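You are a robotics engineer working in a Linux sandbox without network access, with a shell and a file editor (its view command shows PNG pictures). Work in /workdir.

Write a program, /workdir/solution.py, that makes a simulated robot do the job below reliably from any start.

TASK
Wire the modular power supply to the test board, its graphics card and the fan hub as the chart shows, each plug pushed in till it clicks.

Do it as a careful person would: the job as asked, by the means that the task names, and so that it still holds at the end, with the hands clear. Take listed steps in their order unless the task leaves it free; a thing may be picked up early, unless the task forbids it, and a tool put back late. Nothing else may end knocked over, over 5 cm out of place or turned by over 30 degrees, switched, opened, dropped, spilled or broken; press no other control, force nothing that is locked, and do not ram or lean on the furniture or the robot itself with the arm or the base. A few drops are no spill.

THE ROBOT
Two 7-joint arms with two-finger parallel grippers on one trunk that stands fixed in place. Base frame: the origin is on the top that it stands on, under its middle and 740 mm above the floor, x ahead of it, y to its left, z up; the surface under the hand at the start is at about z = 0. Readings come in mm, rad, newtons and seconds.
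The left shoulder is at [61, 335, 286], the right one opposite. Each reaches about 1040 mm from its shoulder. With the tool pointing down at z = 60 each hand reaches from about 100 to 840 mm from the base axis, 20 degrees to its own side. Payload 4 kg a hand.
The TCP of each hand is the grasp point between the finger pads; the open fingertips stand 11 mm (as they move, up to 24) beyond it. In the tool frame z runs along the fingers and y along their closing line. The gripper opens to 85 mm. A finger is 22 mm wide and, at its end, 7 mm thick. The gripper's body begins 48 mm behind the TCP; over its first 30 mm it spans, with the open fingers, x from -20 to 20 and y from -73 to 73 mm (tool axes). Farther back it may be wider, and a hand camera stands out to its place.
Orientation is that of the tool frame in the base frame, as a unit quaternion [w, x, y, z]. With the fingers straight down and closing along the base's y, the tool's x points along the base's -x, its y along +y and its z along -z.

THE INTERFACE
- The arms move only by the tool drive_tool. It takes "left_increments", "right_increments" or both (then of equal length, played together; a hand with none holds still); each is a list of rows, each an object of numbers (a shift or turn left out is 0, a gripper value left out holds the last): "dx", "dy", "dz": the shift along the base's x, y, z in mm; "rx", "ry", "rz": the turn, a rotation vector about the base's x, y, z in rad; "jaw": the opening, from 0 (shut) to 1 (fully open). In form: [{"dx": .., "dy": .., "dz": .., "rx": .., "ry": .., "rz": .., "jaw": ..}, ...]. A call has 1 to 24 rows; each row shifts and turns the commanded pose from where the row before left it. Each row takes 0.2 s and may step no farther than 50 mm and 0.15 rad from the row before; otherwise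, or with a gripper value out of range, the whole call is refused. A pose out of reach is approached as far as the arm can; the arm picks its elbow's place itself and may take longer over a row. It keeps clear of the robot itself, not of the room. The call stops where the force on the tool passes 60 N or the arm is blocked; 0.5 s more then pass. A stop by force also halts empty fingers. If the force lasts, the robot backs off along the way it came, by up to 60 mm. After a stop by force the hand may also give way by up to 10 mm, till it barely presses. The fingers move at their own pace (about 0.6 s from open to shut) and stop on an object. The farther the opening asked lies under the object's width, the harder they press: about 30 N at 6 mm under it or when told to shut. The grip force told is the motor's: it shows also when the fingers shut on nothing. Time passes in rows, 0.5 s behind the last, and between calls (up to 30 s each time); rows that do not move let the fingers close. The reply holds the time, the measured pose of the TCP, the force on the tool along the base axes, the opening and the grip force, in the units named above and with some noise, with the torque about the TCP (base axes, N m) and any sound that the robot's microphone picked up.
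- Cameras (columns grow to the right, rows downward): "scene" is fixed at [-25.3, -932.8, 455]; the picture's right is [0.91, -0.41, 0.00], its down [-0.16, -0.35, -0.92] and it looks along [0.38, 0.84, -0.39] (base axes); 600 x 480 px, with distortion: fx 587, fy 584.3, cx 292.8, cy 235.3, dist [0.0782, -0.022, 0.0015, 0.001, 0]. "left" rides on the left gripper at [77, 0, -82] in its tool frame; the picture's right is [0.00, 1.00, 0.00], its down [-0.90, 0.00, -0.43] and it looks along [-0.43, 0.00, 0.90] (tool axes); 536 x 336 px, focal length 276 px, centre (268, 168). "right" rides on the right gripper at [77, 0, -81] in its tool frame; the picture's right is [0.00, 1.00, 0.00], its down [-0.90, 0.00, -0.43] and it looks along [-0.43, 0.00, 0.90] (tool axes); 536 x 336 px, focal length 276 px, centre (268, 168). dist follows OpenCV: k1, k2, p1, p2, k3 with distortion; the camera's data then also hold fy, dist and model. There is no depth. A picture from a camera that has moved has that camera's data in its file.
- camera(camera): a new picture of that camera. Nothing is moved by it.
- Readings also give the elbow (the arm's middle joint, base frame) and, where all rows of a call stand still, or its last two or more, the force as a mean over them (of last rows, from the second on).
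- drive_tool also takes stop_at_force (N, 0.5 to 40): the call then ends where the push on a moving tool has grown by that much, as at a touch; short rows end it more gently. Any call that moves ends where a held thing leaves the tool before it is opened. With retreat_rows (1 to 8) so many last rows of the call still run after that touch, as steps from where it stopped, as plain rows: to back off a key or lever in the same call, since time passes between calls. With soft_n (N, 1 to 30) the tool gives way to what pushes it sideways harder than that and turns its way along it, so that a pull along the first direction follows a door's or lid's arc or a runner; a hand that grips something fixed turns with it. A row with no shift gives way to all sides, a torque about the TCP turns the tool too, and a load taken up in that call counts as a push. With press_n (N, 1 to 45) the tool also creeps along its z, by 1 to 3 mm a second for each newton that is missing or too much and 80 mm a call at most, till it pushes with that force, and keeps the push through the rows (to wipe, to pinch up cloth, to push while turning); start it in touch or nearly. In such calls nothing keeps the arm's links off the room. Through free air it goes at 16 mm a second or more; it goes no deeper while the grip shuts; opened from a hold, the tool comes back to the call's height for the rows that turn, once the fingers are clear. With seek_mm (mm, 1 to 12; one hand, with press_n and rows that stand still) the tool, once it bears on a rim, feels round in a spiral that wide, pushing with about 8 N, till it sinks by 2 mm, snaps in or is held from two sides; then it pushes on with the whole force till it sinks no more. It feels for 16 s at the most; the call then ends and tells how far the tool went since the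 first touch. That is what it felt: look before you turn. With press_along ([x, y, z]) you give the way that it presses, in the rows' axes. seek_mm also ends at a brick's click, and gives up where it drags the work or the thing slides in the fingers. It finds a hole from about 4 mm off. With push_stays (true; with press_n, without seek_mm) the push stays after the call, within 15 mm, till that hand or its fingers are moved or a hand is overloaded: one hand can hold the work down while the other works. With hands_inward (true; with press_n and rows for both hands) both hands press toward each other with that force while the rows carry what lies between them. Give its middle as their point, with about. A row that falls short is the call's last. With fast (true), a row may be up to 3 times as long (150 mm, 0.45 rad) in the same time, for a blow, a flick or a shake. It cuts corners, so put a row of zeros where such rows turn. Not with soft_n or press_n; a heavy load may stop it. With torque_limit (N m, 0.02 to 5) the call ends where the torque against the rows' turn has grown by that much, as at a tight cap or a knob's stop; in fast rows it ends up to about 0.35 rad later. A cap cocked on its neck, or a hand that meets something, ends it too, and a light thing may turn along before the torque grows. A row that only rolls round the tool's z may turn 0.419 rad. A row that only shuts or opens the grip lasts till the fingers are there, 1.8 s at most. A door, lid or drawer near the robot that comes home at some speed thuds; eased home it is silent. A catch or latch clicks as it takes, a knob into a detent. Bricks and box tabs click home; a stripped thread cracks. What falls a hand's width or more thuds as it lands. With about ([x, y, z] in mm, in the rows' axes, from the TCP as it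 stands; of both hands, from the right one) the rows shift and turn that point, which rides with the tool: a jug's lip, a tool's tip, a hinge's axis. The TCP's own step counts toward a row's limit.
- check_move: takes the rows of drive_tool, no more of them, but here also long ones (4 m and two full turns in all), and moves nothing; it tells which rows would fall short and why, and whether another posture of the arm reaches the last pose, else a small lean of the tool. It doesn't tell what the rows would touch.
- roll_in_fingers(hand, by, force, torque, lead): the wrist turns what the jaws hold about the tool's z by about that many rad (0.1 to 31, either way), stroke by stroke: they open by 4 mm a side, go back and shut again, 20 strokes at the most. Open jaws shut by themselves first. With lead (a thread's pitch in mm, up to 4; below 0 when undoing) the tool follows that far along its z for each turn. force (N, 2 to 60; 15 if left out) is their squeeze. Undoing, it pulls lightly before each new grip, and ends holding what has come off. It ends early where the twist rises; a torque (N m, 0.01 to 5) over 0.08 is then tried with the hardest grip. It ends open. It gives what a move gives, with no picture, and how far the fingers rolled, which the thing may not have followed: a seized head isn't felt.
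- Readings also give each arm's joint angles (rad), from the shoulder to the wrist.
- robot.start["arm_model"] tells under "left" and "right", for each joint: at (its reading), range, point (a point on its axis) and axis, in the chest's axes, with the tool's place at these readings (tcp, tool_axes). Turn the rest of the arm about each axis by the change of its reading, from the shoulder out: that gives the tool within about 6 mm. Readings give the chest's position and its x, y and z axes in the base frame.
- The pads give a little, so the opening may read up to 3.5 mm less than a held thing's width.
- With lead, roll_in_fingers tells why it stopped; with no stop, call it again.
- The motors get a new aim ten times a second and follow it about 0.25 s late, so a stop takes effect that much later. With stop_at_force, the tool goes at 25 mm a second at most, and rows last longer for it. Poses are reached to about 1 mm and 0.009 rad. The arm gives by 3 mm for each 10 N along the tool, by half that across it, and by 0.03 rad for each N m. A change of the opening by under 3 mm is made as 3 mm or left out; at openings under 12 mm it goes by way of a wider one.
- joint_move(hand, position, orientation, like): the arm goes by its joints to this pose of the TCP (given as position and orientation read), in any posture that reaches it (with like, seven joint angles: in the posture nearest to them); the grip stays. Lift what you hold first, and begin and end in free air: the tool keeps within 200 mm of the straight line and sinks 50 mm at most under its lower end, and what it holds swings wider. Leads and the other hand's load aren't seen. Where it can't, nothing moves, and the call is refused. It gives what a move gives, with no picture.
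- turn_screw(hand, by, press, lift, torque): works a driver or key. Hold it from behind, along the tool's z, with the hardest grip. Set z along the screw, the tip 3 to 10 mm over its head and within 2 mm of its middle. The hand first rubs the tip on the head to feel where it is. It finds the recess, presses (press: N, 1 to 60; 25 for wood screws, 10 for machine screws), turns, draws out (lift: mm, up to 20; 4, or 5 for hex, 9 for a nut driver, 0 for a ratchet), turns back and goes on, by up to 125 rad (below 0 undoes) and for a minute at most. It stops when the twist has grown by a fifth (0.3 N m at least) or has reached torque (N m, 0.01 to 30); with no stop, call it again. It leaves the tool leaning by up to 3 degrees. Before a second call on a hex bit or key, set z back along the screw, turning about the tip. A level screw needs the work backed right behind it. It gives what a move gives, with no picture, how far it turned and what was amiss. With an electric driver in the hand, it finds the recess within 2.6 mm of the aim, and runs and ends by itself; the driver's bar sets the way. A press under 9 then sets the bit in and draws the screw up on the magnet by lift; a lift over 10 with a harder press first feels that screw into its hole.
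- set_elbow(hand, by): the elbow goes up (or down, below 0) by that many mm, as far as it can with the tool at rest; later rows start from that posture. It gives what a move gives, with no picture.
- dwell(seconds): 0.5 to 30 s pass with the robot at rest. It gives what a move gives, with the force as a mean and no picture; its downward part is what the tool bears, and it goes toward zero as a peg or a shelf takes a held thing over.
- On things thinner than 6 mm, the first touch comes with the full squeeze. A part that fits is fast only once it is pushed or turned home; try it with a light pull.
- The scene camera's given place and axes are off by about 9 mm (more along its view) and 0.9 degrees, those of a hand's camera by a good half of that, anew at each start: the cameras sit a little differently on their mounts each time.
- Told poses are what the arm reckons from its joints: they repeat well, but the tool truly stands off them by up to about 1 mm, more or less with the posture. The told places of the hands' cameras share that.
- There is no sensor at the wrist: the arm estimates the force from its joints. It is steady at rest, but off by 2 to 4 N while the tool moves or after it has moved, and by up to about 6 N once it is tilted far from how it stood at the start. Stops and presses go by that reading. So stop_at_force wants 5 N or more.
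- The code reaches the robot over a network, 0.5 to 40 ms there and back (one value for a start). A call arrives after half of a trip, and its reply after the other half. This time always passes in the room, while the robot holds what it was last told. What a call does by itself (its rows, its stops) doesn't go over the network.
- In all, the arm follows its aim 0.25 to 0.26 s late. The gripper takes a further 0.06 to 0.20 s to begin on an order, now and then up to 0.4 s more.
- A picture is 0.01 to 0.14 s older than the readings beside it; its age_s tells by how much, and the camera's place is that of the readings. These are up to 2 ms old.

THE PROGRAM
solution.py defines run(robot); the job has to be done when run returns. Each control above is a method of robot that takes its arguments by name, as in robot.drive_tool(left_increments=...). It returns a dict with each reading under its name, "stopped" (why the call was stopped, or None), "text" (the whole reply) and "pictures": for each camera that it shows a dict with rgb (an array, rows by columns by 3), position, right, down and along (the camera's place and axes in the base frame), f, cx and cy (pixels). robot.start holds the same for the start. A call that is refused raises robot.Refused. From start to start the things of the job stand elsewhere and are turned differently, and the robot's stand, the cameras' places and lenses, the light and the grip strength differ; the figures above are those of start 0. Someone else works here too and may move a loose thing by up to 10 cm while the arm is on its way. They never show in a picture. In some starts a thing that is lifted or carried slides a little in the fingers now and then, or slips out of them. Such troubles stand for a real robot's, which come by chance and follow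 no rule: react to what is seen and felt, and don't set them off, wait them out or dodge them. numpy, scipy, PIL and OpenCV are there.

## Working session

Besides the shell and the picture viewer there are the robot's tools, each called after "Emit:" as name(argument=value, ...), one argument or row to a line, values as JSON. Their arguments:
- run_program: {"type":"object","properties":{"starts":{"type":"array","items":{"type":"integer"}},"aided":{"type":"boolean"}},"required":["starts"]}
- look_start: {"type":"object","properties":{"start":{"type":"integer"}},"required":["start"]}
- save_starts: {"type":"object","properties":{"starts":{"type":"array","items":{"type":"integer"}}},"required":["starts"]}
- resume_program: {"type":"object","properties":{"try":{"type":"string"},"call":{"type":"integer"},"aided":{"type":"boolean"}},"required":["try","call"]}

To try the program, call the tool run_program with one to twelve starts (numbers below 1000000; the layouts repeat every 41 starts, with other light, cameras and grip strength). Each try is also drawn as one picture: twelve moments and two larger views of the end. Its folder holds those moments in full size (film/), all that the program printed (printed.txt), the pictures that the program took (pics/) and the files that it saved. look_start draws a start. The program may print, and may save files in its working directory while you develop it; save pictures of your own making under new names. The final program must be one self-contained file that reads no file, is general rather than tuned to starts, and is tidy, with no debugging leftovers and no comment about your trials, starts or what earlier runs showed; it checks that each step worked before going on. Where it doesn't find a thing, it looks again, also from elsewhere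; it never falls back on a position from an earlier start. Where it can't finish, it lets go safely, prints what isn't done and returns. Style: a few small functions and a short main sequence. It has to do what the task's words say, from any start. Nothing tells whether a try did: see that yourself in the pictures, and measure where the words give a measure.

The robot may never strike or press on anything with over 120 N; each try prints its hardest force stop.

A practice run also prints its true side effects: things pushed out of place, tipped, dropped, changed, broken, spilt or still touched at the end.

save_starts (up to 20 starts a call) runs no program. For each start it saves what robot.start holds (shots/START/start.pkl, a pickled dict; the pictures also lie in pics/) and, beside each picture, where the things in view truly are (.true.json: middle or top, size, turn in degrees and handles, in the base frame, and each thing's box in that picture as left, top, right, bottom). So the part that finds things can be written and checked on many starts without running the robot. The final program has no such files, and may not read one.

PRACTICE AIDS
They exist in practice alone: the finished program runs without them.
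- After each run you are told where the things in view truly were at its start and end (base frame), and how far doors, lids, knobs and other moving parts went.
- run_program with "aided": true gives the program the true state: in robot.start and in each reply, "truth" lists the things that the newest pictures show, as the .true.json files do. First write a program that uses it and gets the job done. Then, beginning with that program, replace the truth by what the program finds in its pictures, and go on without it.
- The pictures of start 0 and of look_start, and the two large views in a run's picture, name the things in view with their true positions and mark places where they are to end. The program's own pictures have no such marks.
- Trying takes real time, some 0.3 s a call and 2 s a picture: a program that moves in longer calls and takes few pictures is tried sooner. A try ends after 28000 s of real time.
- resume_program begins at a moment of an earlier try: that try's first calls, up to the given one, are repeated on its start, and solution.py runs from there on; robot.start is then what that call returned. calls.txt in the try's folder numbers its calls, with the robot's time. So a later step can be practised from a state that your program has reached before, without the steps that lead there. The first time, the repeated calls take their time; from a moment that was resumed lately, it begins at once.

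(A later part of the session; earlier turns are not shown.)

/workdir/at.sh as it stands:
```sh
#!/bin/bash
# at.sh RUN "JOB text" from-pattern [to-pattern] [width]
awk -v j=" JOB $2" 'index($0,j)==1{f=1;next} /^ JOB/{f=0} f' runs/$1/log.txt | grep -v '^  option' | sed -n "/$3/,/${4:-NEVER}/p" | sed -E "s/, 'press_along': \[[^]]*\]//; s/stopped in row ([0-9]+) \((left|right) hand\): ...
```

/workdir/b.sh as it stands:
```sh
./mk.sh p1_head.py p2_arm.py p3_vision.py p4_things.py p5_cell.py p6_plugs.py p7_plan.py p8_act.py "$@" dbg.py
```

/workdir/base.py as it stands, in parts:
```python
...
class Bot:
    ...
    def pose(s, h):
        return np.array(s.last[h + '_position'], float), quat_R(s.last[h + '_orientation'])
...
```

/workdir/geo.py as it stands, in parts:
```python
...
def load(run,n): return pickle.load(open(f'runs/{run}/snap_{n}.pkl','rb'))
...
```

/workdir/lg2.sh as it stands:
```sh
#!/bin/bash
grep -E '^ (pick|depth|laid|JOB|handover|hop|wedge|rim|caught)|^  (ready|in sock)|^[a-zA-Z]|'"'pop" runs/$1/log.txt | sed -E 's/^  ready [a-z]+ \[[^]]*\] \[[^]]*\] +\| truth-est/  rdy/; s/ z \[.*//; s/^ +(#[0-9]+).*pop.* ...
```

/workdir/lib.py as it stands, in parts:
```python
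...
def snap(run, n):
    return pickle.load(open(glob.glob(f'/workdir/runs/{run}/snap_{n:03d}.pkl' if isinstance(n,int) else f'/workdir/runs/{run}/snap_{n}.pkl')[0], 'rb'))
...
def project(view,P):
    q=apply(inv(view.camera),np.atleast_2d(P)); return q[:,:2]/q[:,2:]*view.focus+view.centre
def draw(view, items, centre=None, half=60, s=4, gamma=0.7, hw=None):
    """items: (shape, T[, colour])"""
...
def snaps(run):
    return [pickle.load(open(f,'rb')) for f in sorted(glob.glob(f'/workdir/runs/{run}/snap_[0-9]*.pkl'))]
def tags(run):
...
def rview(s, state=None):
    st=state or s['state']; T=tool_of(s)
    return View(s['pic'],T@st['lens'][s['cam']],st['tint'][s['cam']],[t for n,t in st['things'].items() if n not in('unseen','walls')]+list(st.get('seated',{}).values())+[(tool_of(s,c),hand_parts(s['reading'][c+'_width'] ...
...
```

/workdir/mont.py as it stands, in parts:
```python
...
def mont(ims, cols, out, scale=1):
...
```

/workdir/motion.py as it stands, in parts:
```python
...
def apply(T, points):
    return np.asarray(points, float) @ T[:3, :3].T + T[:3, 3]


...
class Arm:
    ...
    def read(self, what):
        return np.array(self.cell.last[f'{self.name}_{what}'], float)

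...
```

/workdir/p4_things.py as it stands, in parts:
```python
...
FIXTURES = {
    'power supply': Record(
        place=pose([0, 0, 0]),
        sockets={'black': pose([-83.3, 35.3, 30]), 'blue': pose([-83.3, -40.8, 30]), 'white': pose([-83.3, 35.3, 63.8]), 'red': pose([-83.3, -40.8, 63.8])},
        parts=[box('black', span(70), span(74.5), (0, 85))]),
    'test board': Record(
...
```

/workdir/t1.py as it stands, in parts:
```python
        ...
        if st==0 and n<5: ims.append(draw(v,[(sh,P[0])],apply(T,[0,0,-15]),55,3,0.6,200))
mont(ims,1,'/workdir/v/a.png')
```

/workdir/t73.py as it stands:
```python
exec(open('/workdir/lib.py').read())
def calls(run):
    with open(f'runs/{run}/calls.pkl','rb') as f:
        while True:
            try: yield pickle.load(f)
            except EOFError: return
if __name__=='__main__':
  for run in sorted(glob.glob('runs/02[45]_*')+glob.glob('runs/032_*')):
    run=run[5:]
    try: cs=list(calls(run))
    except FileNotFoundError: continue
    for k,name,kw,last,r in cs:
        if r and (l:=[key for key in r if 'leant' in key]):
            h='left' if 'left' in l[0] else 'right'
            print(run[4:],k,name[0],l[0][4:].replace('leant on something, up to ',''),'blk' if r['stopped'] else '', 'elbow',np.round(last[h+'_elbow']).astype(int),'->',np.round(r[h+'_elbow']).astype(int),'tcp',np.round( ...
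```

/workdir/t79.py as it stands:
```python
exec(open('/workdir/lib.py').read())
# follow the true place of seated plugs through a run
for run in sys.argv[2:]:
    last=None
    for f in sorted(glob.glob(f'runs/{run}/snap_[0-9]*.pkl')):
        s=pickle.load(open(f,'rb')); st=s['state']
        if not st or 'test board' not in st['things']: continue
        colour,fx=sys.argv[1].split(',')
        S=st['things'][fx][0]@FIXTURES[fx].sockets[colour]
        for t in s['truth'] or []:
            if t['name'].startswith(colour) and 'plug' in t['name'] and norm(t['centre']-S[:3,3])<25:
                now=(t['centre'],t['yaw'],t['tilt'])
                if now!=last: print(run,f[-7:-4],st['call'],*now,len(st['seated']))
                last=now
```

```bash
cd /workdir && ./at.sh 040_start148 "black test board 1" "sockets" "NEVER" 170 | sed 's/{head pan[^}]*}//' | head -40;  ./at.sh 040_start135 "black test board 0" "sockets" "NEVER" 170 | sed 's/{head pan[^}]*}//' | head -30; python3 t79.py "black,test board" $(ls runs | grep -E '^(040|032|025|024)' ) | awk '{print $1, $3, $4,$5,$6,$7,$8}' | tr '\n' ';' | sed 's/_start/ /g; s/\.0//g'
```

```text
sockets [-0.4 -0.7 -0.5]
refit black [ 246.7 -104.7 63.9] [-34 89 56] [ 0.4 -0.1 0.2 -0.3 -0.7 0.7] 53 55 [0.26 0.06] | truth-est [-0.3 0.4 -0.4] yaw -90.0 tilt 3 z [54.0,92.0]
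ready black [ 246.7 -104.7 63.9] [-34 89 56] | truth-est [-0.3 0.4 -0.4] yaw -90.0 tilt 3 z [54.0,92.0]
#249 dr l 456.8 [252.1,-110.0,78.1] F [-0.2,-3.2,1.4] w 52.4 32.9 {saf: 20} 
#250 dr l 459.4 [250.4,-110.1,68.3] F [-1.1,-3.5,1.2] w 52.4 32.6 {saf: 6} STOP10 touch
#251 dr l 461.3 [250.2,-110.4,67.8] F [-3.9,-1.6,13.4] w 52.4 32.4 {press_n: 12} 
rim 0.8
#252 dr l 462.1 [251.3,-109.0,68.2] F [-2.3,-3.2,0.1] w 52.4 32.9 {saf: 20} 
#253 dr l 462.9 [250.5,-109.6,77.2] F [-1.4,-4.3,-0.8] w 52.4 33.0 {saf: 20} 
#254 dr l 463.8 [246.6,-109.8,69.7] F [-0.7,-4.1,-0.3] w 52.4 33.0 {saf: 20} 
#255 dr l 464.5 [246.9,-110.2,70.7] F [-0.5,-4.4,-1.5] w 52.4 32.2 {saf: 20} 
#256 dr l 466.4 [247.0,-110.4,64.3] F [-2.0,-2.6,12.2] w 52.4 32.6 {press_n: 12} 
hop 0 0 3.5 [0.1 0.4]
#257 dr l 468.3 [247.3,-111.2,62.5] F [-2.2,-1.0,20.5] w 52.4 32.5 {press_n: 20,soft_n: 3} 
#258 dr l 470.2 [247.3,-112.3,62.0] F [-2.7,-0.1,26.6] w 52.4 32.4 {press_n: 26,soft_n: 3} 
steer 2.1
#259 dr l 471.9 [247.2,-111.8,62.2] F [0.0,-11.5,4.3] w 52.4 32.8 {press_n: 5} 
#260 dr l 473.8 [247.3,-112.0,62.0] F [-2.0,-7.0,25.4] w 52.4 32.6 {press_n: 26} 
steer 1.8
#261 dr l 475.5 [247.4,-111.5,62.0] F [0.5,-14.6,5.4] w 52.4 32.4 {press_n: 5} 
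#262 dr l 477.4 [247.1,-111.2,58.0] F [-2.2,-8.7,26.0] w 52.4 32.9 {press_n: 26} {heard: snap}
depth 10.6 True
#263 dr l 478.1 [247.0,-111.0,58.0] F [1.4,-10.9,5.6] w 52.4 32.7 
#264 dr l 478.9 [247.1,-111.2,58.0] F [0.3,-6.4,2.9] w 52.4 32.6 
#265 dr l 479.6 [247.1,-111.3,58.0] F [-0.1,-5.4,1.1] w 52.4 33.1 
#266 dr l 480.7 [247.4,-110.2,56.7] F [0.3,-2.4,-1.6] w 66.4 0.1 
ok bla-t
#267 dr l 481.4 [247.3,-110.2,56.7] F [0.3,-2.2,-1.8] w 66.4 0.0 
#268 dr l 484.3 [248.0,-132.5,113.8] F [0.9,0.0,-3.0] w 66.4 0.0 {saf: 12} 
#269 dr l 486.8 [248.0,-133.1,146.8] F [0.7,-4.4,-7.0] w 65.5 0.0 {saf: 12} STOP3 touch
#270 dr l 487.8 [247.4,-141.5,142.1] F [0.2,-0.1,-0.8] w 66.4 0.0 {saf: 12} 
#271 dr l 488.6 [247.6,-142.8,149.5] F [1.7,-1.6,-1.2] w 66.4 0.1 {saf: 12} 
#272 jm l 491.2 [360.9,4.9,288.9] e 0.3 dq 0.01 F [-0.7,-2.0,-0.5] w 66.4 
#273 jm l 494.0 [371.7,198.9,384.5] e 0.5 dq 0.02 F [-1.4,-2.3,0.2] w 66.4 
#274 jm l 496.5 [301.6,309.5,412.1] e 0.2 dq 0.09 F [0.8,-3.1,0.1] w 66.4 
#275 jm l 499.1 [248.8,340.9,369.6] e 0.2 dq 0.03 F [-1.2,-2.5,0.7] w 66.4 
#276 jm l 500.2 [250.1,399.9,400.3] e 0.3 dq 0.03 F [-0.8,-2.7,0.3] w 66.4 
sockets [ 0.1 -0.3 0.1]
refit black [ 296.7 -103.6 63.9] [ 44 90 134] [ 0.5 -0.7 0.1 -0.4 0. 0. ] 71 72 [0.27 0.1 ] | truth-est [-0.3 0.3 0.6] yaw -89.0 tilt 1 z [55.0,92.0]
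ready black [ 296.7 -103.6 63.9] [ 44 90 134] | truth-est [-0.3 0.3 0.6] yaw -89.0 tilt 1 z [55.0,92.0]
#186 dr l 337.5 [302.0,-108.9,76.6] F [1.0,-2.7,2.4] w 52.5 38.3 {saf: 20} 
#187 dr l 340.1 [301.5,-108.9,67.8] F [-0.8,-3.9,2.9] w 52.5 38.6 {saf: 6} STOP11 touch
#188 dr l 342.0 [301.4,-109.1,67.7] F [-4.0,-2.6,12.4] w 52.5 38.9 {press_n: 12} 
rim 0.1
#189 dr l 342.9 [302.8,-108.1,71.1] F [-3.8,-3.9,0.2] w 52.5 39.0 {saf: 20} 
#190 dr l 343.6 [296.5,-109.3,70.7] F [0.2,-3.6,1.7] w 52.5 38.9 {saf: 20} 
#191 dr l 344.3 [298.3,-109.4,69.6] F [-1.4,-3.5,1.8] w 52.5 38.8 {saf: 20} 
#192 dr l 346.2 [297.6,-109.6,63.6] F [-1.5,-0.3,10.6] w 52.5 38.7 {press_n: 12} 
hop 0 0 4.1 [-0.1 0.2]
#193 dr l 348.1 [297.3,-110.0,58.4] F [-1.8,-0.9,20.9] w 52.5 38.5 {press_n: 20,soft_n: 3} 
depth 9.4 True
#194 dr l 348.8 [297.2,-109.7,58.5] F [1.9,-7.6,2.8] w 52.5 38.9 
#195 dr l 349.5 [297.2,-109.8,58.5] F [-1.3,-5.1,3.2] w 52.5 38.7 
#196 dr l 350.4 [297.5,-108.7,57.4] F [-2.1,-4.2,1.2] w 67.2 0.1 
ok bla-t
#197 dr l 351.1 [297.4,-108.9,57.6] F [-2.0,-4.2,1.1] w 67.2 0.1 
#198 dr l 354.2 [296.2,-146.2,102.3] F [-1.0,-3.7,0.5] w 67.2 0.1 {saf: 12} 
#199 dr l 354.9 [296.9,-146.8,104.3] F [-0.5,-2.0,0.3] w 67.2 0.0 {saf: 12} 
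#200 jm l 356.3 [258.5,-135.3,192.0] e 2.3 dq 0.03 F [0.1,-2.9,-0.3] w 67.2 
#201 jm l 358.9 [422.0,46.4,320.9] e 0.7 dq 0.02 F [0.2,-1.1,-0.6] w 67.2 
#202 jm l 361.4 [415.7,232.3,419.7] e 0.5 dq 0.02 F [0.2,-2.7,-1.5] w 67.2 
#203 jm l 363.7 [350.4,326.6,450.4] e 0.4 dq 0.01 F [1.3,-1.6,-1.7] w 67.2 
#204 jm l 365.7 [285.2,360.7,445.9] e 0.3 dq 0.04 F [-0.4,-1.9,-1.6] w 67.2 
#205 jm l 368.0 [250.1,400.2,399.9] e 0.2 dq 0.03 F [-1.0,-1.3,-1.0] w 67.2 
024 0 190 [347, -56, 42] -180 3;024 0 593 [347, -57, 42] 180 5;024 12 322 [297, -106, 42] -180 1;024 12 400 [297, -106, 42] -180 2;024 12 917 [297, -106, 42] -180 3;024 12 981 [297, -107, 42] -180 4;024 12 1049 [297, -107, 42] 180 5;024 14 182 [397, -6, 42] -180 1;024 14 530 [397, -6, 42] -180 2;024 14 653 [397, -6, 42] -180 3;024 21 388 [247, -57, 42] 180 5;024 25 252 [247, -107, 42] -180 4;024 25 873 [247, -107, 42] -180 5;024 25 927 [247, -107, 42] 180 5;024 3 333 [347, 44, 42] -180 1;024 3 643 [347, 44, 42] -180 3;024 3 662 [347, 44, 42] -180 4;024 3 762 [347, 43, 42] -180 4;024 37 213 [297, -7, 42] 180 5;024 38 214 [347, -56, 42] -180 3;025 41 193 [347, -57, 42] -180 5;025 41 826 [347, -57, 42] 180 5;025 44 190 [347, 43, 42] 180 5;025 50 573 [297, -57, 42] 180 5;025 50 1119 [297, -57, 43] 180 5;025 51 191 [397, -6, 42] -180 1;025 51 487 [397, -6, 42] -180 3;025 53 327 [297, -107, 42] 180 5;025 55 184 [397, -6, 42] -180 0;025 55 591 [397, -6, 42] -180 1;025 58 188 [397, -6, 42] -180 0;025 58 533 [397, -6, 42] -180 1;025 61 225 [397, -6, 42] -180 3;025 61 1518 [397, -7, 42] 180 4;025 62 200 [247, -57, 42] 180 5;025 66 280 [247, -107, 42] -180 4;025 79 254 [347, -56, 42] -180 1;025 79 698 [347, -57, 42] 180 5;032 100 295 [397, -6, 42] 180 0;032 83 252 [397, -6, 42] -180 3;032 83 338 [397, -7, 42] -180 3;032 83 1666 [397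, -7, 42] -180 4;032 84 250 [397, -6, 42] -180 2;032 84 331 [397, -6, 42] -180 3;032 84 548 [397, -7, 42] -180 4;032 84 634 [397, -7, 42] -180 5;032 86 194 [397, -6, 42] -180 2;032 86 616 [397, -7, 42] -180 4;032 86 789 [397, -7, 42] 180 5;032 87 201 [347, -57, 42] -180 4;032 87 1736 [347, -57, 42] 180 5;032 88 198 [397, 43, 42] -180 4;032 88 509 [397, 43, 42] 180 5;032 89 195 [347, -7, 42] -180 5;032 90 234 [397, -7, 42] -180 4;032 90 594 [397, -7, 42] -180 5;032 93 197 [397, -6, 42] -180 1;032 93 493 [397, -6, 42] -180 2;032 93 514 [397, -6, 42] -180 3;032 95 262 [397, -7, 42] -180 4;032 95 711 [397, -7, 42] 180 5;032 97 186 [397, -6, 42] -180 2;032 97 544 [397, -6, 42] -180 3;032 97 565 [397, -7, 42] -180 4;032 98 369 [397, -8, 47] 180 8;032 98 374 [396, -13, 48] 179 23;032 98 459 [397, -6, 42] -180 1;040 128 207 [347, -56, 42] -180 1;040 132 336 [297, -56, 42] -180 3;040 132 828 [297, -57, 42] -180 3;040 132 860 [297, -57, 42] 180 3;040 135 209 [295, -107, 45] 179 9;040 144 285 [247, -56, 42] -180 2;040 146 180 [397, -6, 42] -180 3;040 146 556 [397, -7, 42] -180 4;040 146 691 [397, -7, 42] -180 5;040 148 280 [245, -107, 45] 179 8;040 148 1014 [245, -107, 45] 179 9;040 151 465 [397, -7, 42] -180 4;040 159 208 [347, 44, 42] -180 3;040 159 632 [347, 43, 42] -180 3;040 159 656 [347, 43, 42] -180 4;040 160 202 [297, -6, 42] -180 1;040 160 762 [297, -6, 42] -180 2;040 162 298 [397, -6, 42] -180 3;
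```

```bash
cd /workdir && cat > t80.py <<'E'
exec(open('/workdir/lib.py').read())
# crops around a socket in all snaps that show it from close by
run,(colour,fx),lo,hi=sys.argv[1],sys.argv[2].split(','),int(sys.argv[3]),int(sys.argv[4]); ims=[]
for n in range(lo,hi):
    try: s=snap(run,n)
    except IndexError: break
    st=s['state']; S=st['things'][fx][0]@FIXTURES[fx].sockets[colour]; v=rview(s)
    q=apply(inv(v.camera),S[:3,3]); uv=project(v,S[:3,3])[0]
    if 0<q[2]<float(sys.argv[5]) and 20<uv[0]<516 and 20<uv[1]<316:
        h=45*276/q[2]; im=draw(v,[],apply(S,[-5.,0,0]),h,150/h,0.55); cv2.putText(im,str(n),(3,14),0,.5,(255,255,0),1); ims.append(im)
print(len(ims)); k=int(sys.argv[6]) if len(sys.argv)>6 else 10
ims=[ims[i] for i in np.unique(np.linspace(0,len(ims)-1,k).astype(int))]
mont(ims,5,'/workdir/v/a.png')
E
python3 t80.py 040_start135 "black,test board" 24 130 300 15
```

```text
17
```

View /workdir/v/a.png

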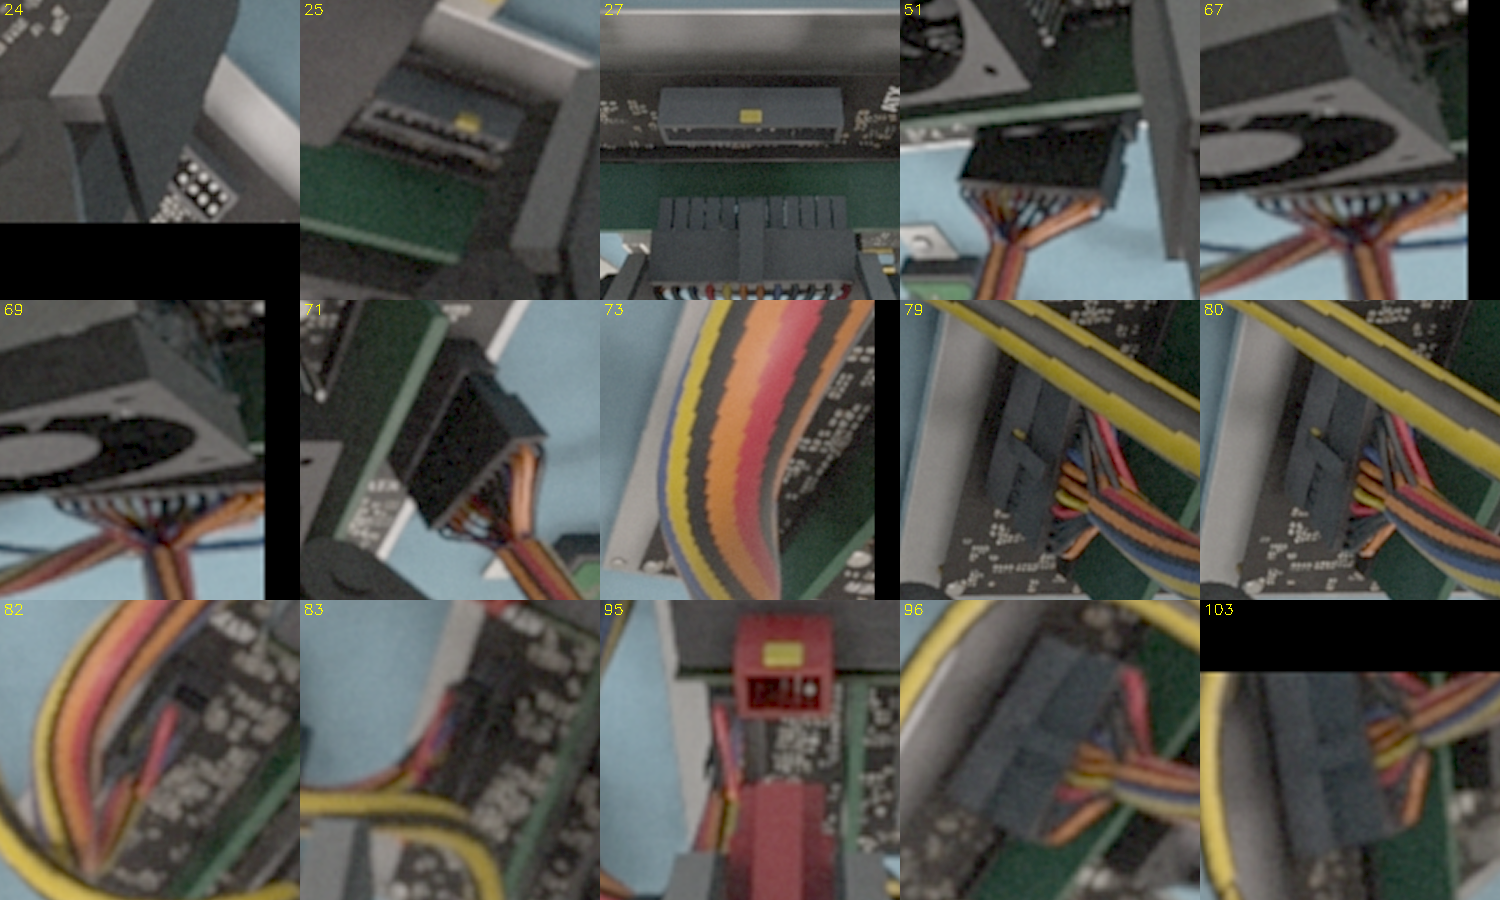

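```bash
cd /workdir && cat > t81.py <<'E'
exec(open('/workdir/t73.py').read().split("if __name__")[0])
run,a,b=sys.argv[1],int(sys.argv[2]),int(sys.argv[3])
for k,name,kw,last,r in calls(run):
    if a<=k<=b and r:
        h=kw.get('hand') or ('left' if 'left_increments' in kw else 'right')
        rows=kw.get(h+'_increments',[]); mv=np.array([[x.get(c,0) for c in ('dx','dy','dz')] for x in rows]).sum(0) if rows else ''
        T=pose(r[h+'_position'], Rot.from_quat(np.roll(r[h+'_orientation'],-1)).as_matrix())
        print(k,name[0],h[0],mv,r[h+'_position'],'z',T[:3,2].round(2),'y',T[:3,1].round(2),np.round(r[h+'_joint angles'],2),r['stopped'] and r['stopped'][:40], [ (x,r[x]) for x in r if not x.startswith(('left','right','chest','stop','hardest','head','t'))] , r['text'][:int(sys.argv[4])] if len(sys.argv)>4 else '')
E
python3 t81.py 040_start135 196 202; python3 t81.py 040_start135 199 199 300;  python3 t81.py 040_start148 266 273
```

```text
Traceback (most recent call last):
  File "/workdir/t81.py", line 1, in <module>
    exec(open('/workdir/t73.py').read().split("if __name__")[0])
         ~~~~^^^^^^^^^^^^^^^^^^^
FileNotFoundError: [Errno 2] No such file or directory: '/workdir/t73.py'
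Traceback (most recent call last):
  File "/workdir/t81.py", line 1, in <module>
    exec(open('/workdir/t73.py').read().split("if __name__")[0])
         ~~~~^^^^^^^^^^^^^^^^^^^
FileNotFoundError: [Errno 2] No such file or directory: '/workdir/t73.py'
Traceback (most recent call last):
  File "/workdir/t81.py", line 1, in <module>
    exec(open('/workdir/t73.py').read().split("if __name__")[0])
         ~~~~^^^^^^^^^^^^^^^^^^^
FileNotFoundError: [Errno 2] No such file or directory: '/workdir/t73.py'
```

```bash
cd /workdir && ls *.py *.sh | tr '\n' ' '; ls -la t7* t8* | head -20; ls bak bak/c9
```

```text
at.sh b.sh base.py cal1.py cal2.py chk.py dbg.py e1.py e2.py e3.py e4.py e5.py e_close.py e_survey.py ed.py f.sh g2.py geo.py lay.py lg.sh lg2.sh lib.py mk.sh mkx.py mky.py mont.py motion.py ms.py ov.py p1_head.py p2_arm.py p3_vision.py p4_things.py p5_cell.py p6_plugs.py p7_plan.py p8_act.py seg.sh solution.py sub.py t1.py t10.py t11.py t12.py t13.py t14.py t15.py t16.py t17.py t18.py t19.py t2.py t20.py t21.py t22.py t23.py t24.py t25.py t26.py t27.py t28.py t29.py t3.py t30.py t31.py t32.py t33.py t34.py t35.py t36.py t37.py t38.py t39.py t4.py t40.py t41.py t42.py t43.py t44.py t45.py t46.py t47.py t48.py t49.py t5.py t50.py t51.py t52.py t53.py t54.py t55.py t56.py t57.py t58.py t59.py t6.py t60.py t61.py t62.py t63.py t64.py t65.py t66.py t67.py t68.py t69.py t7.py t70.py t71.py t72.py t79.py t8.py t80.py t81.py t9.py t_col.py v1.py x1.py x2.py x3.py xr.py y0.py y1.py -rw-r--r-- 1 agent agent 1244 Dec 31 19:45 t7.py
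-rw-r--r-- 1 agent agent 1289 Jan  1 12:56 t70.py
-rw-r--r-- 1 agent agent  941 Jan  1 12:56 t71.py
-rw-r--r-- 1 agent agent  432 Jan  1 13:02 t72.py
-rw-r--r-- 1 agent agent  707 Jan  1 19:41 t79.py
-rw-r--r-- 1 agent agent 1844 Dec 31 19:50 t8.py
-rw-r--r-- 1 agent agent  788 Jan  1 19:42 t80.py
-rw-r--r-- 1 agent agent  791 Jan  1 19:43 t81.py
bak:
c9
p1_head.py
p2_arm.py
p3_vision.py
p4_things.py
p5_cell.py
p6_plugs.py
p7_plan.py
p8_act.py

bak/c9:
```

```bash
cd /workdir && grep -c "the lead is caught\|def safest\|did not get out of the way" p2_arm.py; grep -c "max(worth + 18, 10)" p6_plugs.py; grep -c "surprise\|whatever is under it" p8_act.py; wc -l p?_*.py | tail -1; diff <(cat p?_*.py) <(head -n $(cat p?_*.py | wc -l) runs/040_start135/solution.py) && echo same; cp p?_*.py bak/c9/
cat >> lib.py <<'E'
def calls(run):
    with open(f'/workdir/runs/{run}/calls.pkl','rb') as f:
        while True:
            try: yield pickle.load(f)
            except EOFError: return
E
sed -i "1s/.*/exec(open('\/workdir\/lib.py').read())/" t81.py; python3 t81.py 040_start135 196 202; python3 t81.py 040_start135 199 199 300;  python3 t81.py 040_start148 266 273
```

```text
3
1
4
 1507 total
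same
196 d l [0 0 0] [297.5, -108.7, 57.4] z [ 0.    0.65 -0.76] y [-1.    0.01  0.  ] [1.3  1.24 0.25 0.78 0.05 1.79 0.44] None [] 
197 d l [0 0 0] [297.4, -108.9, 57.6] z [ 0.    0.65 -0.76] y [-1.    0.01  0.  ] [1.3  1.24 0.25 0.78 0.05 1.79 0.44] None [] 
198 d l [ -0.29 -39.05  45.55] [296.2, -146.2, 102.3] z [ 0.01  0.65 -0.76] y [-1.    0.01  0.  ] [1.29 1.32 0.28 0.43 0.02 2.06 0.46] None [] 
199 d l [ 0.  0. 20.] [296.9, -146.8, 104.3] z [ 0.    0.65 -0.76] y [-1.    0.01  0.  ] [1.28 1.32 0.28 0.43 0.02 2.06 0.46] None [] 
200 j l  [258.5, -135.3, 192.0] z [-0.05  0.59 -0.81] y [-1.    0.    0.06] [ 1.34  1.08  0.35  0.64 -0.08  2.05  0.5 ] None [] 
201 j l  [422.0, 46.4, 320.9] z [-0.35  0.11 -0.93] y [-0.4  -0.92  0.04] [ 0.62  0.64  0.07  0.98 -0.14  1.88 -0.16] None [] 
202 j l  [415.7, 232.3, 419.7] z [-0.1  -0.25 -0.96] y [ 0.65 -0.75  0.13] [-0.06  0.18 -0.14  1.34 -0.24  1.7  -0.79] None [] 
199 d l [ 0.  0. 20.] [296.9, -146.8, 104.3] z [ 0.    0.65 -0.76] y [-1.    0.01  0.  ] [1.28 1.32 0.28 0.43 0.02 2.06 0.46] None [] t: 354.9
left_position: [296.9, -146.8, 104.3]
left_orientation: [0.245, -0.66, 0.667, 0.244]
left_contact_force: [-0.5, -2.0, 0.3]
left_ft_torque: [-0.05, -0.36, -0.19]
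left_width: 67.2
left_gripper_force: 0.0
left_joint angles: [1.285, 1.316, 0.279, 0.426, 0.023, 2.061, 0.464]
left_elbow: [180.0, 
266 d l [0 0 0] [247.4, -110.2, 56.7] z [-0.01  0.66 -0.75] y [-1.    0.    0.02] [1.32 1.21 0.11 0.85 0.1  1.78 0.32] None [] 
267 d l [0 0 0] [247.3, -110.2, 56.7] z [-0.01  0.66 -0.75] y [-1.    0.    0.02] [1.32 1.21 0.11 0.85 0.1  1.78 0.32] None [] 
268 d l [  0.52 -23.04  56.34] [248.0, -132.5, 113.8] z [-0.02  0.66 -0.75] y [-1.   -0.    0.02] [1.32 1.2  0.11 0.66 0.11 1.97 0.34] None [] 
269 d l [ 0.    0.   94.29] [248.0, -133.1, 146.8] z [-0.01  0.65 -0.76] y [-1.   -0.    0.01] [1.34 1.16 0.18 0.65 0.07 2.02 0.37] stopped in row 3 (left hand): the force  [] 
270 d l [  0.13 -22.81 -19.49] [247.4, -141.5, 142.1] z [-0.01  0.65 -0.76] y [-1.   -0.    0.01] [1.34 1.2  0.18 0.58 0.06 2.05 0.37] None [] 
271 d l [ 0.    0.   66.09] [247.6, -142.8, 149.5] z [-0.01  0.65 -0.76] y [-1.   -0.    0.01] [1.34 1.18 0.18 0.57 0.06 2.06 0.37] None [] 
272 j l  [360.9, 4.9, 288.9] z [-0.45  0.19 -0.87] y [-0.57 -0.81  0.12] [ 0.62  0.72 -0.22  1.   -0.06  1.9  -0.18] None [] 
273 j l  [371.7, 198.9, 384.5] z [-0.4  -0.16 -0.9 ] y [ 0.34 -0.94  0.01] [-0.19  0.37 -0.57  1.31 -0.11  1.84 -0.74] None [] 
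```

```bash
cd /workdir && cat > mkr.py <<'E'
# mkr.py RUN first last colour : a program that repeats calls first..last and prints the true plugs after each
exec(open('/workdir/lib.py').read())
run,a,b,colour=sys.argv[1],int(sys.argv[2]),int(sys.argv[3]),sys.argv[4]
cs=[(k,name,kw) for k,name,kw,last,r in calls(run) if a<=k<=b]
open('solution.py','w').write(f'''
CALLS={cs!r}
def run(robot):
    def show(k,r):
        ts={{}}
        for cam in ('scene','left'):
            for t in robot.camera(camera=cam)['truth']:
                if t['name'].startswith({colour!r}) and 'plug' in t['name']: ts[tuple(t['centre'])]=(t['yaw'],t['tilt'])
        print(k,r.get('heard',''),r['left_position'],r['left_contact_force'],ts)
    show(0,robot.start)
    for k,name,kw in CALLS:
        show(k,getattr(robot,name)(**kw))
''')
E
python3 mkr.py 040_start135 193 203 black; head -c 600 solution.py
```

```text
CALLS=[(193, 'drive_tool', {'left_increments': [{}, {}, {}, {}, {}, {}, {}], 'press_n': 20, 'press_along': [1.0650373430703111e-18, -2.2204205068358338e-16, -0.9999999999999989], 'soft_n': 3}), (194, 'drive_tool', {'left_increments': [{'dx': -0.16000000000000006, 'dy': 1.4400000000000002, 'dz': 8.4}]}), (195, 'drive_tool', {'left_increments': [{'dx': 1.32, 'dy': -1.24, 'dz': 1.16}]}), (196, 'drive_tool', {'left_increments': [{'jaw': 0.7823529411764706}]}), (197, 'drive_tool', {'left_increments': [{'jaw': 0.7905882352941177}]}), (198, 'drive_tool', {'left_increments': [{'dx': -0.09518196257854
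```

Emit:
resume_program(
  try="040_start135",
  call=192,
  aided=true,
)

```text
start 135: the program ran to its end; ended at 364 s after 35 calls; force stops 0; side effects: none; picture: runs/041_start135/film.png
truly, at the start (base frame, mm): twenty-four-pin power lead middle [209.0, -324.0, 8.0]; black twenty-four-pin plug middle [302.0, -273.0, 7.0], turned -89.0 degrees; black twenty-four-pin plug middle [304.0, -359.0, 7.0], turned -89.0 degrees; eight-pin power lead middle [218.0, 149.0, 4.0]; white eight-pin plug middle [333.0, 168.0, 7.0], turned -94.0 degrees; white eight-pin plug middle [330.0, 116.0, 7.0], turned -94.0 degrees; six-pin power lead middle [120.0, 232.0, 4.0]; red six-pin plug middle [228.0, 252.0, 7.0], turned -92.0 degrees; red six-pin plug middle [226.0, 202.0, 7.0], turned -92.0 degrees; four-pin power lead middle [359.0, -431.0, 3.0]; blue four-pin plug middle [455.0, -441.0, 7.0], turned -117.0 degrees; blue four-pin plug middle [431.0, -490.0, 7.0], turned -117.0 degrees; wiring chart middle [521.0, 175.0, 133.0], turned -87.0 degrees
truly, at the end (base frame, mm): twenty-four-pin power lead middle [246.0, -148.0, 83.0]; black twenty-four-pin plug middle [319.0, -207.0, 33.0], turned -90.0 degrees; black twenty-four-pin plug middle [295.0, -107.0, 45.0], turned 179.0 degrees; eight-pin power lead middle [218.0, 149.0, 4.0]; white eight-pin plug middle [333.0, 168.0, 7.0], turned -94.0 degrees; white eight-pin plug middle [330.0, 116.0, 7.0], turned -94.0 degrees; six-pin power lead middle [120.0, 232.0, 4.0]; red six-pin plug middle [228.0, 252.0, 7.0], turned -92.0 degrees; red six-pin plug middle [226.0, 202.0, 7.0], turned -92.0 degrees; four-pin power lead middle [359.0, -431.0, 3.0]; blue four-pin plug middle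 [455.0, -441.0, 7.0], turned -117.0 degrees; blue four-pin plug middle [431.0, -490.0, 7.0], turned -117.0 degrees; wiring chart middle [521.0, 175.0, 133.0], turned -87.0 degrees
0  [297.6, -109.6, 63.7] [-1.5, -0.3, 10.6] {(319.0, -207.0, 33.0): (-90.0, 86), (297.0, -105.0, 47.0): (-180.0, 1)}
193 snap [296.9, -110.0, 58.2] [-1.9, -1.5, 21.4] {(319.0, -207.0, 33.0): (-90.0, 86), (297.0, -106.0, 42.0): (180.0, 0)}
194  [296.9, -109.9, 58.3] [2.8, -6.6, 4.3] {(319.0, -207.0, 33.0): (-90.0, 86), (297.0, -106.0, 42.0): (-180.0, 0)}
195  [296.8, -110.0, 58.3] [-0.4, -3.8, 3.2] {(319.0, -207.0, 33.0): (-90.0, 86), (297.0, -106.0, 42.0): (-180.0, 0)}
196  [297.5, -108.8, 57.0] [-1.2, -4.1, 0.4] {(319.0, -207.0, 33.0): (-90.0, 86), (297.0, -107.0, 42.0): (-180.0, 5)}
197  [297.4, -108.9, 57.1] [-1.2, -4.1, 0.4] {(319.0, -207.0, 33.0): (-90.0, 86), (297.0, -107.0, 42.0): (-180.0, 5)}
198  [297.1, -146.3, 102.8] [-1.3, -2.6, 2.6] {(319.0, -207.0, 33.0): (-90.0, 86), (297.0, -107.0, 42.0): (-180.0, 5)}
199  [297.0, -147.3, 104.5] [-1.6, -1.9, 1.0] {(319.0, -207.0, 33.0): (-90.0, 86), (297.0, -107.0, 42.0): (-180.0, 5)}
200  [258.4, -135.6, 193.1] [-0.1, -2.3, 0.0] {(319.0, -207.0, 33.0): (-90.0, 86), (295.0, -107.0, 45.0): (179.0, 9)}
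201  [421.6, 45.8, 320.7] [0.3, -0.6, -2.1] {(319.0, -207.0, 33.0): (-90.0, 86), (295.0, -107.0, 45.0): (179.0, 9)}
202  [415.6, 231.6, 419.9] [0.1, -1.0, -2.4] {(319.0, -207.0, 33.0): (-90.0, 86), (295.0, -107.0, 45.0): (179.0, 9)}
203  [349.8, 326.0, 451.1] [1.3, -1.8, -2.3] {(319.0, -207.0, 33.0): (-90.0, 86), (295.0, -107.0, 45.0): (179.0, 9)}
```

```bash
cd /workdir && ./b.sh && cat > t82.py <<'E'
exec(open('/workdir/lib.py').read())
# seated plugs that later stand off their true seat
import collections
for run in sorted(sum([glob.glob(f'runs/{p}*') for p in sys.argv[1:]],[])):
    seen=collections.defaultdict(list)
    for f in sorted(glob.glob(run+'/snap_[0-9]*.pkl')):
        s=pickle.load(open(f,'rb')); st=s['state']
        if not st: continue
        for (fx,colour),(S,_) in st['seated'].items():
            for t in s['truth'] or []:
                if t['name'].startswith(colour) and 'plug' in t['name'] and norm(t['centre']-S[:3,3])<25:
                    out=-apply(inv(S),np.array(t['centre'],float))[0]-8.8
                    seen[colour[:3]+'-'+fx[0]].append((st['call'],out,t['tilt']))
    bad={k:[(c,round(o,1),t) for c,o,t in v if o>1.9][:2] for k,v in seen.items()}
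    print(run[5:].replace('_start',' '),' '.join(f'{v[-1][1]:.1f}' for v in seen.values()),{k:v for k,v in bad.items() if v} or '')
E
python3 t82.py 024 025 032 040
```

```text
024 0 0.7 0.7 -0.0 1.2 0.7 0.5 1.7 
024 10 1.0 -0.1 1.2 0.7 0.3 0.7 1.0 {'bla-p': [(183, np.float64(6.3), 88), (188, np.float64(6.3), 88)]}
024 12 1.6 0.7 1.0 1.2 0.7 0.7 -0.6 
024 14 0.2 0.7 0.6 1.2 0.7 0.3 0.9 
024 17 3.5 2.6 1.2 0.7 0.7 2.9 {'bla-p': [(112, np.float64(3.6), 92), (117, np.float64(3.6), 92)], 'blu-p': [(881, np.float64(2.6), 91), (886, np.float64(2.6), 91)], 'red-p': [(1774, np.float64(2.9), 95), (1781, np.float64(2.9), 95)]}
024 20 0.5 1.2 1.2 0.7 0.8 0.7 0.2 
024 21 1.0 0.7 -0.3 1.2 0.7 0.3 0.7 
024 25 1.5 0.7 1.4 1.2 1.7 0.7 
024 3 2.1 0.7 0.1 1.2 0.7 0.3 1.7 {'bla-p': [(250, np.float64(2.1), 91), (255, np.float64(2.1), 91)]}
024 37 2.3 0.7 0.3 1.2 0.7 2.7 0.7 {'bla-p': [(316, np.float64(2.3), 91), (320, np.float64(2.3), 86)], 'whi-p': [(958, np.float64(2.7), 95), (970, np.float64(2.7), 95)]}
024 38 1.8 0.7 0.1 1.2 0.7 1.7 
024 9 2.1 -0.6 1.2 0.7 0.4 0.7 0.0 {'bla-p': [(555, np.float64(2.1), 93), (567, np.float64(2.1), 93)]}
025 41 0.7 0.7 0.6 1.2 0.7 1.6 1.7 
025 44 1.1 0.7 0.3 1.2 0.7 1.7 1.7 
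025 50 1.3 1.7 1.1 1.2 0.7 1.2 0.7 
025 51 0.8 0.7 0.5 1.2 0.7 0.1 0.7 
025 53 -0.1 0.7 -0.0 1.2 1.7 2.0 0.7 {'whi-p': [(676, np.float64(2.0), 86), (681, np.float64(2.0), 86)]}
025 55 -0.1 0.7 -1.2 1.2 0.7 0.4 0.7 
025 58 2.2 0.7 0.4 1.2 0.7 1.5 0.7 {'bla-p': [(165, np.float64(2.2), 86), (188, np.float64(2.2), 86)]}
025 61 1.4 0.7 0.0 1.2 0.7 0.1 1.7 
025 62 0.3 0.7 1.6 1.2 0.7 0.9 0.7 
025 66 1.9 0.7 1.4 1.2 0.7 0.4 1.7 
025 78 1.6 -1.2 1.2 0.7 -0.7 0.7 
025 79 0.7 0.7 1.1 1.2 0.7 1.0 0.7 
032 100 1.4 0.7 0.4 1.2 0.7 0.8 1.7 
032 83 1.2 0.7 0.2 1.2 0.7 
032 84 2.3 0.7 -0.0 1.2 0.7 1.2 0.7 {'bla-p': [(593, np.float64(2.3), 87), (634, np.float64(2.3), 87)]}
032 86 1.6 0.7 0.1 1.2 0.7 0.4 1.7 
032 87 3.5 0.7 1.6 1.2 2.2 0.7 {'bla-p': [(117, np.float64(3.5), 95), (122, np.float64(3.5), 95)], 'whi-p': [(1768, np.float64(2.2), 93), (1771, np.float64(2.2), 93)]}
032 88 1.4 0.7 0.2 1.2 0.7 0.8 0.7 
032 89 0.9 0.7 0.8 1.2 0.7 2.2 0.7 {'whi-p': [(622, np.float64(2.2), 89), (625, np.float64(2.2), 89)]}
032 90 1.7 0.7 0.3 1.2 0.7 2.0 0.7 {'whi-p': [(615, np.float64(2.0), 88), (618, np.float64(2.0), 88)]}
032 93 0.5 0.7 -0.6 1.2 0.7 1.6 1.7 
032 95 1.6 0.7 -0.7 1.2 0.7 1.0 0.7 
032 97 1.5 0.7 0.3 1.2 0.7 0.6 0.7 
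032 98 1.1 0.7 1.2 1.2 0.7 1.0 1.7 
040 128 1.3 0.7 -0.0 1.2 0.7 0.6 0.7 
040 132 1.6 0.7 0.1 1.2 0.7 0.2 0.7 
040 135 1.9 3.7 1.2 1.2 1.7 2.1 0.7 {'bla-t': [(209, np.float64(3.7), 9), (216, np.float64(3.7), 9)], 'whi-p': [(607, np.float64(2.1), 88), (614, np.float64(2.1), 88)]}
040 144 2.4 0.7 2.4 {'bla-p': [(203, np.float64(2.4), 93), (208, np.float64(2.4), 93)], 'blu-p': [(895, np.float64(2.4), 94), (900, np.float64(2.4), 94)]}
040 146 1.3 0.7 -0.5 1.2 0.7 0.1 0.7 
040 148 1.5 3.7 1.5 1.2 0.7 0.3 0.7 {'bla-t': [(280, np.float64(3.7), 8), (287, np.float64(3.7), 8)]}
040 151 0.2 0.7 0.2 1.2 
040 159 1.0 0.7 0.9 1.2 0.7 1.9 1.7 
040 160 0.8 0.7 0.2 1.2 1.7 0.9 0.7 
040 162 1.1 0.7 0.0 1.2 0.7 {'bla-p': [(212, np.float64(2.1), 88), (217, np.float64(2.1), 88)]}
```

```bash
cd /workdir && for r in 151 162 144; do echo == $r; ./lg2.sh 040_start$r | cut -c1-200; done
```

```text
== 151
 |bench [511.2 -149.8 0. 0. 0. 0.3] [0.23 0.53]
 |socket l body 0 33 |rdy [1.6 0.1 0.8] y-2 t89 |rim -1.2~-0.4~-1.6~-0.3~-1.2~-0.4~-0.3~-0.6~-0.5~-0.3~-0.2~-0.1~8.4~-0.5 |rdy [-0.3 2. 2.9] y-1 t97 |rim 3.5 |rim -0.2~0.2~0.0~0.2~-0.4~-0.0~0.6~0.4~-0
 |in?-0.54,-0.3 |socket r body 0 28 |rdy [-0.6 0.3 0.8] y1 t91 |rim -0.2~4.5 |d9.1 T |ok bla-p
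 |handover r nose 0 74 |XX bla-t something is in the way of the fingers
 |handover r nose 10 84 |handover 31 |rdy [-2.3 -2.9 -2.5] y269 t2 |rdy [-2.3 -2.8 -1.4] y269 t1 |rim 3.4 |rim 3.6~0.4~1.0~0.3~4.2 |d13.4 T |ok bla-t
 |socket r body 0 41 |rdy [-0.2 -0. -0.7] y0 t88 |rim -0.3~4.0 |d8.9 T |ok blu-p
 |handover r nose 0 60 |handover 21 |rdy [-3.7 -2.7 -3.3] y1 t1 |rdy [1.5 -0.9 -13.5] y1 t1 |rim -5.4 |rim -5.6~0.0~0.1~0.8~0.4~10.9~0.8~0.8~0.6~0.7~1.4~1.6~1.0~13.8 |rdy [11.7 -2.8 -11.8] y-1 t14 |ri
 |in?-0.91,-2.8 |socket l body 70 66 |rdy [-2.7 -2. -0.4] y0 t1 |rdy [-1.8 -0.9 -1.8] y0 t1 |rim -0.4~0.6~0.4~-0.1~0.2~0.3~0.8~1.0~0.8~1.1~0.7~0.8~1.2~7.7 |rdy [-3.9 -7.3 1.3] y-2 t2 |rim -0.5~0.3~-0.
 |handover r nose 20 44 |handover 20 |XX whi-t jaws missed the plug |laid 356 311
 |handover l nose 20 61 |XX whi-t jaws missed the plug
 |handover l nose 10 69 |XX whi-t jaws missed the plug
 |handover l nose 10 74 |XX whi-t jaws missed the plug
 |handover l nose -10 78 |XX whi-t jaws missed the plug
 |handover l nose 0 99 |XX whi-t plug is no longer there |abort |Not done: the white plug is not in the test board. |Not done: the white plug is not in the power supply. |Not done: the red plug is not
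== 162
 |bench [513.3 -142.8 0. 0. 0. 0.3] [0.4 0.46]
 |socket r body 0 34 |XX bla-p plug slipped out of the fingers
 |socket l body 10 45 |rdy [0.8 0.8 -0.4] y0 t91 |rdy [-0.7 -0.9 1.9] y0 t91 |rim 0.6~0.9~-0.2~0.2~0.1~0.4~0.1~0.6~3.3 |d10.7 T |ok bla-p
 |handover r nose 0 73 |handover 30 |rdy [-0.1 0.1 0.5] y-89 t2 |rim -0.4~4.9 |d8.6 T |ok bla-t
 |socket r body 0 43 |rdy [0. -0.2 -0.2] y0 t88 |rim -0.2~4.8 |d9.2 T |ok blu-p
 |handover r nose 0 64 |handover 21 |rdy [-0.2 -0.5 -0.5] y0 t3 |rim -0.6~2.7 |d9.4 T |ok blu-f
 |handover r nose 0 48 |handover 22 |rdy [-0.5 0.1 0.1] y0 t3 |rim -0.1~4.1 |d8.9 T |ok whi-t
 |table l lead 15 142 |XX whi-p plug must be taken anew |laid 435 365
 |handover l nose 170 116 |handover 38 |rdy [0.8 -0.2 -0.1] y2 t88 |rdy [-1. 1.4 1. ] y2 t88 |rim 0.6~1.5~1.7~0.3~1.9~0.5~0.7~1.2~2.2~1.9~1.3~1.3~3.2 |d5.1 F |caught 0.8 |wedge [12.8 22.5] 0 |XX whi-p
 |in?-0.78,-0. |XX whi-p no loose white plug was found
 |XX whi-p no loose white plug was found
 |XX whi-p no hand can get at the white plug
 |XX whi-p no loose white plug was found |abort |Not done: the white plug is not in the power supply. |Not done: the red plug is not in the test board. |Not done: the red plug is not in the power supp
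== 144
 |bench [367.5 -193. 0. 0. 0. -0.2] [0.29 0.58]
 |socket l body 0 29 |XX bla-p no free way for the left arm
 |socket l body 30 39 |rdy [-0.1 1.2 0.2] y0 t91 |rim -1.3~2.6 |d7.6 T |ok bla-p
 |handover r nose -50 83 |handover 33 |rdy [-0.1 0. -0. ] y-89 t1 |rim -0.2~3.3 |d8.5 T |ok bla-t
 |table r body -10 112 |XX blu-p plug must be taken anew |laid 359 -350
 |handover r nose -30 71 |XX blu-p jaws missed the plug
 |handover r nose -50 93 |XX blu-p plug must be taken anew |laid 225 -305
 |handover r nose -170 84 |handover 48 |rdy [-0.1 0.7 -0.5] y-2 t90 |rim -0.5~4.1 |d8.6 T |ok blu-p
 |XX blu-f no loose blue plug was found
 |XX blu-f no loose blue plug was found
 |handover l flat -160 67 |XX blu-f something is in the way of the fingers
 |handover r nose -120 75 |XX blu-f jaws missed the plug
 |table r body -170 123 |XX blu-f plug must be taken anew
 |handover r flat 170 69 |handover 31 |XX blu-f plug has turned in the fingers |POP#1043 |laid 287 -386 |in?-0.93,0. |the blue plug came out of the power supply
 |in?-0.95,0.2 |socket l body -10 51 |rdy [-0.9 -0.1 0.1] y1 t90 |rim 0.2~3.4 |d7.6 F |caught 0.5 |wedge [-2.7 -2.7] 1 |ok blu-p |abort |Not done: the blue plug is not in the fan hub. |Not done: the w
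```

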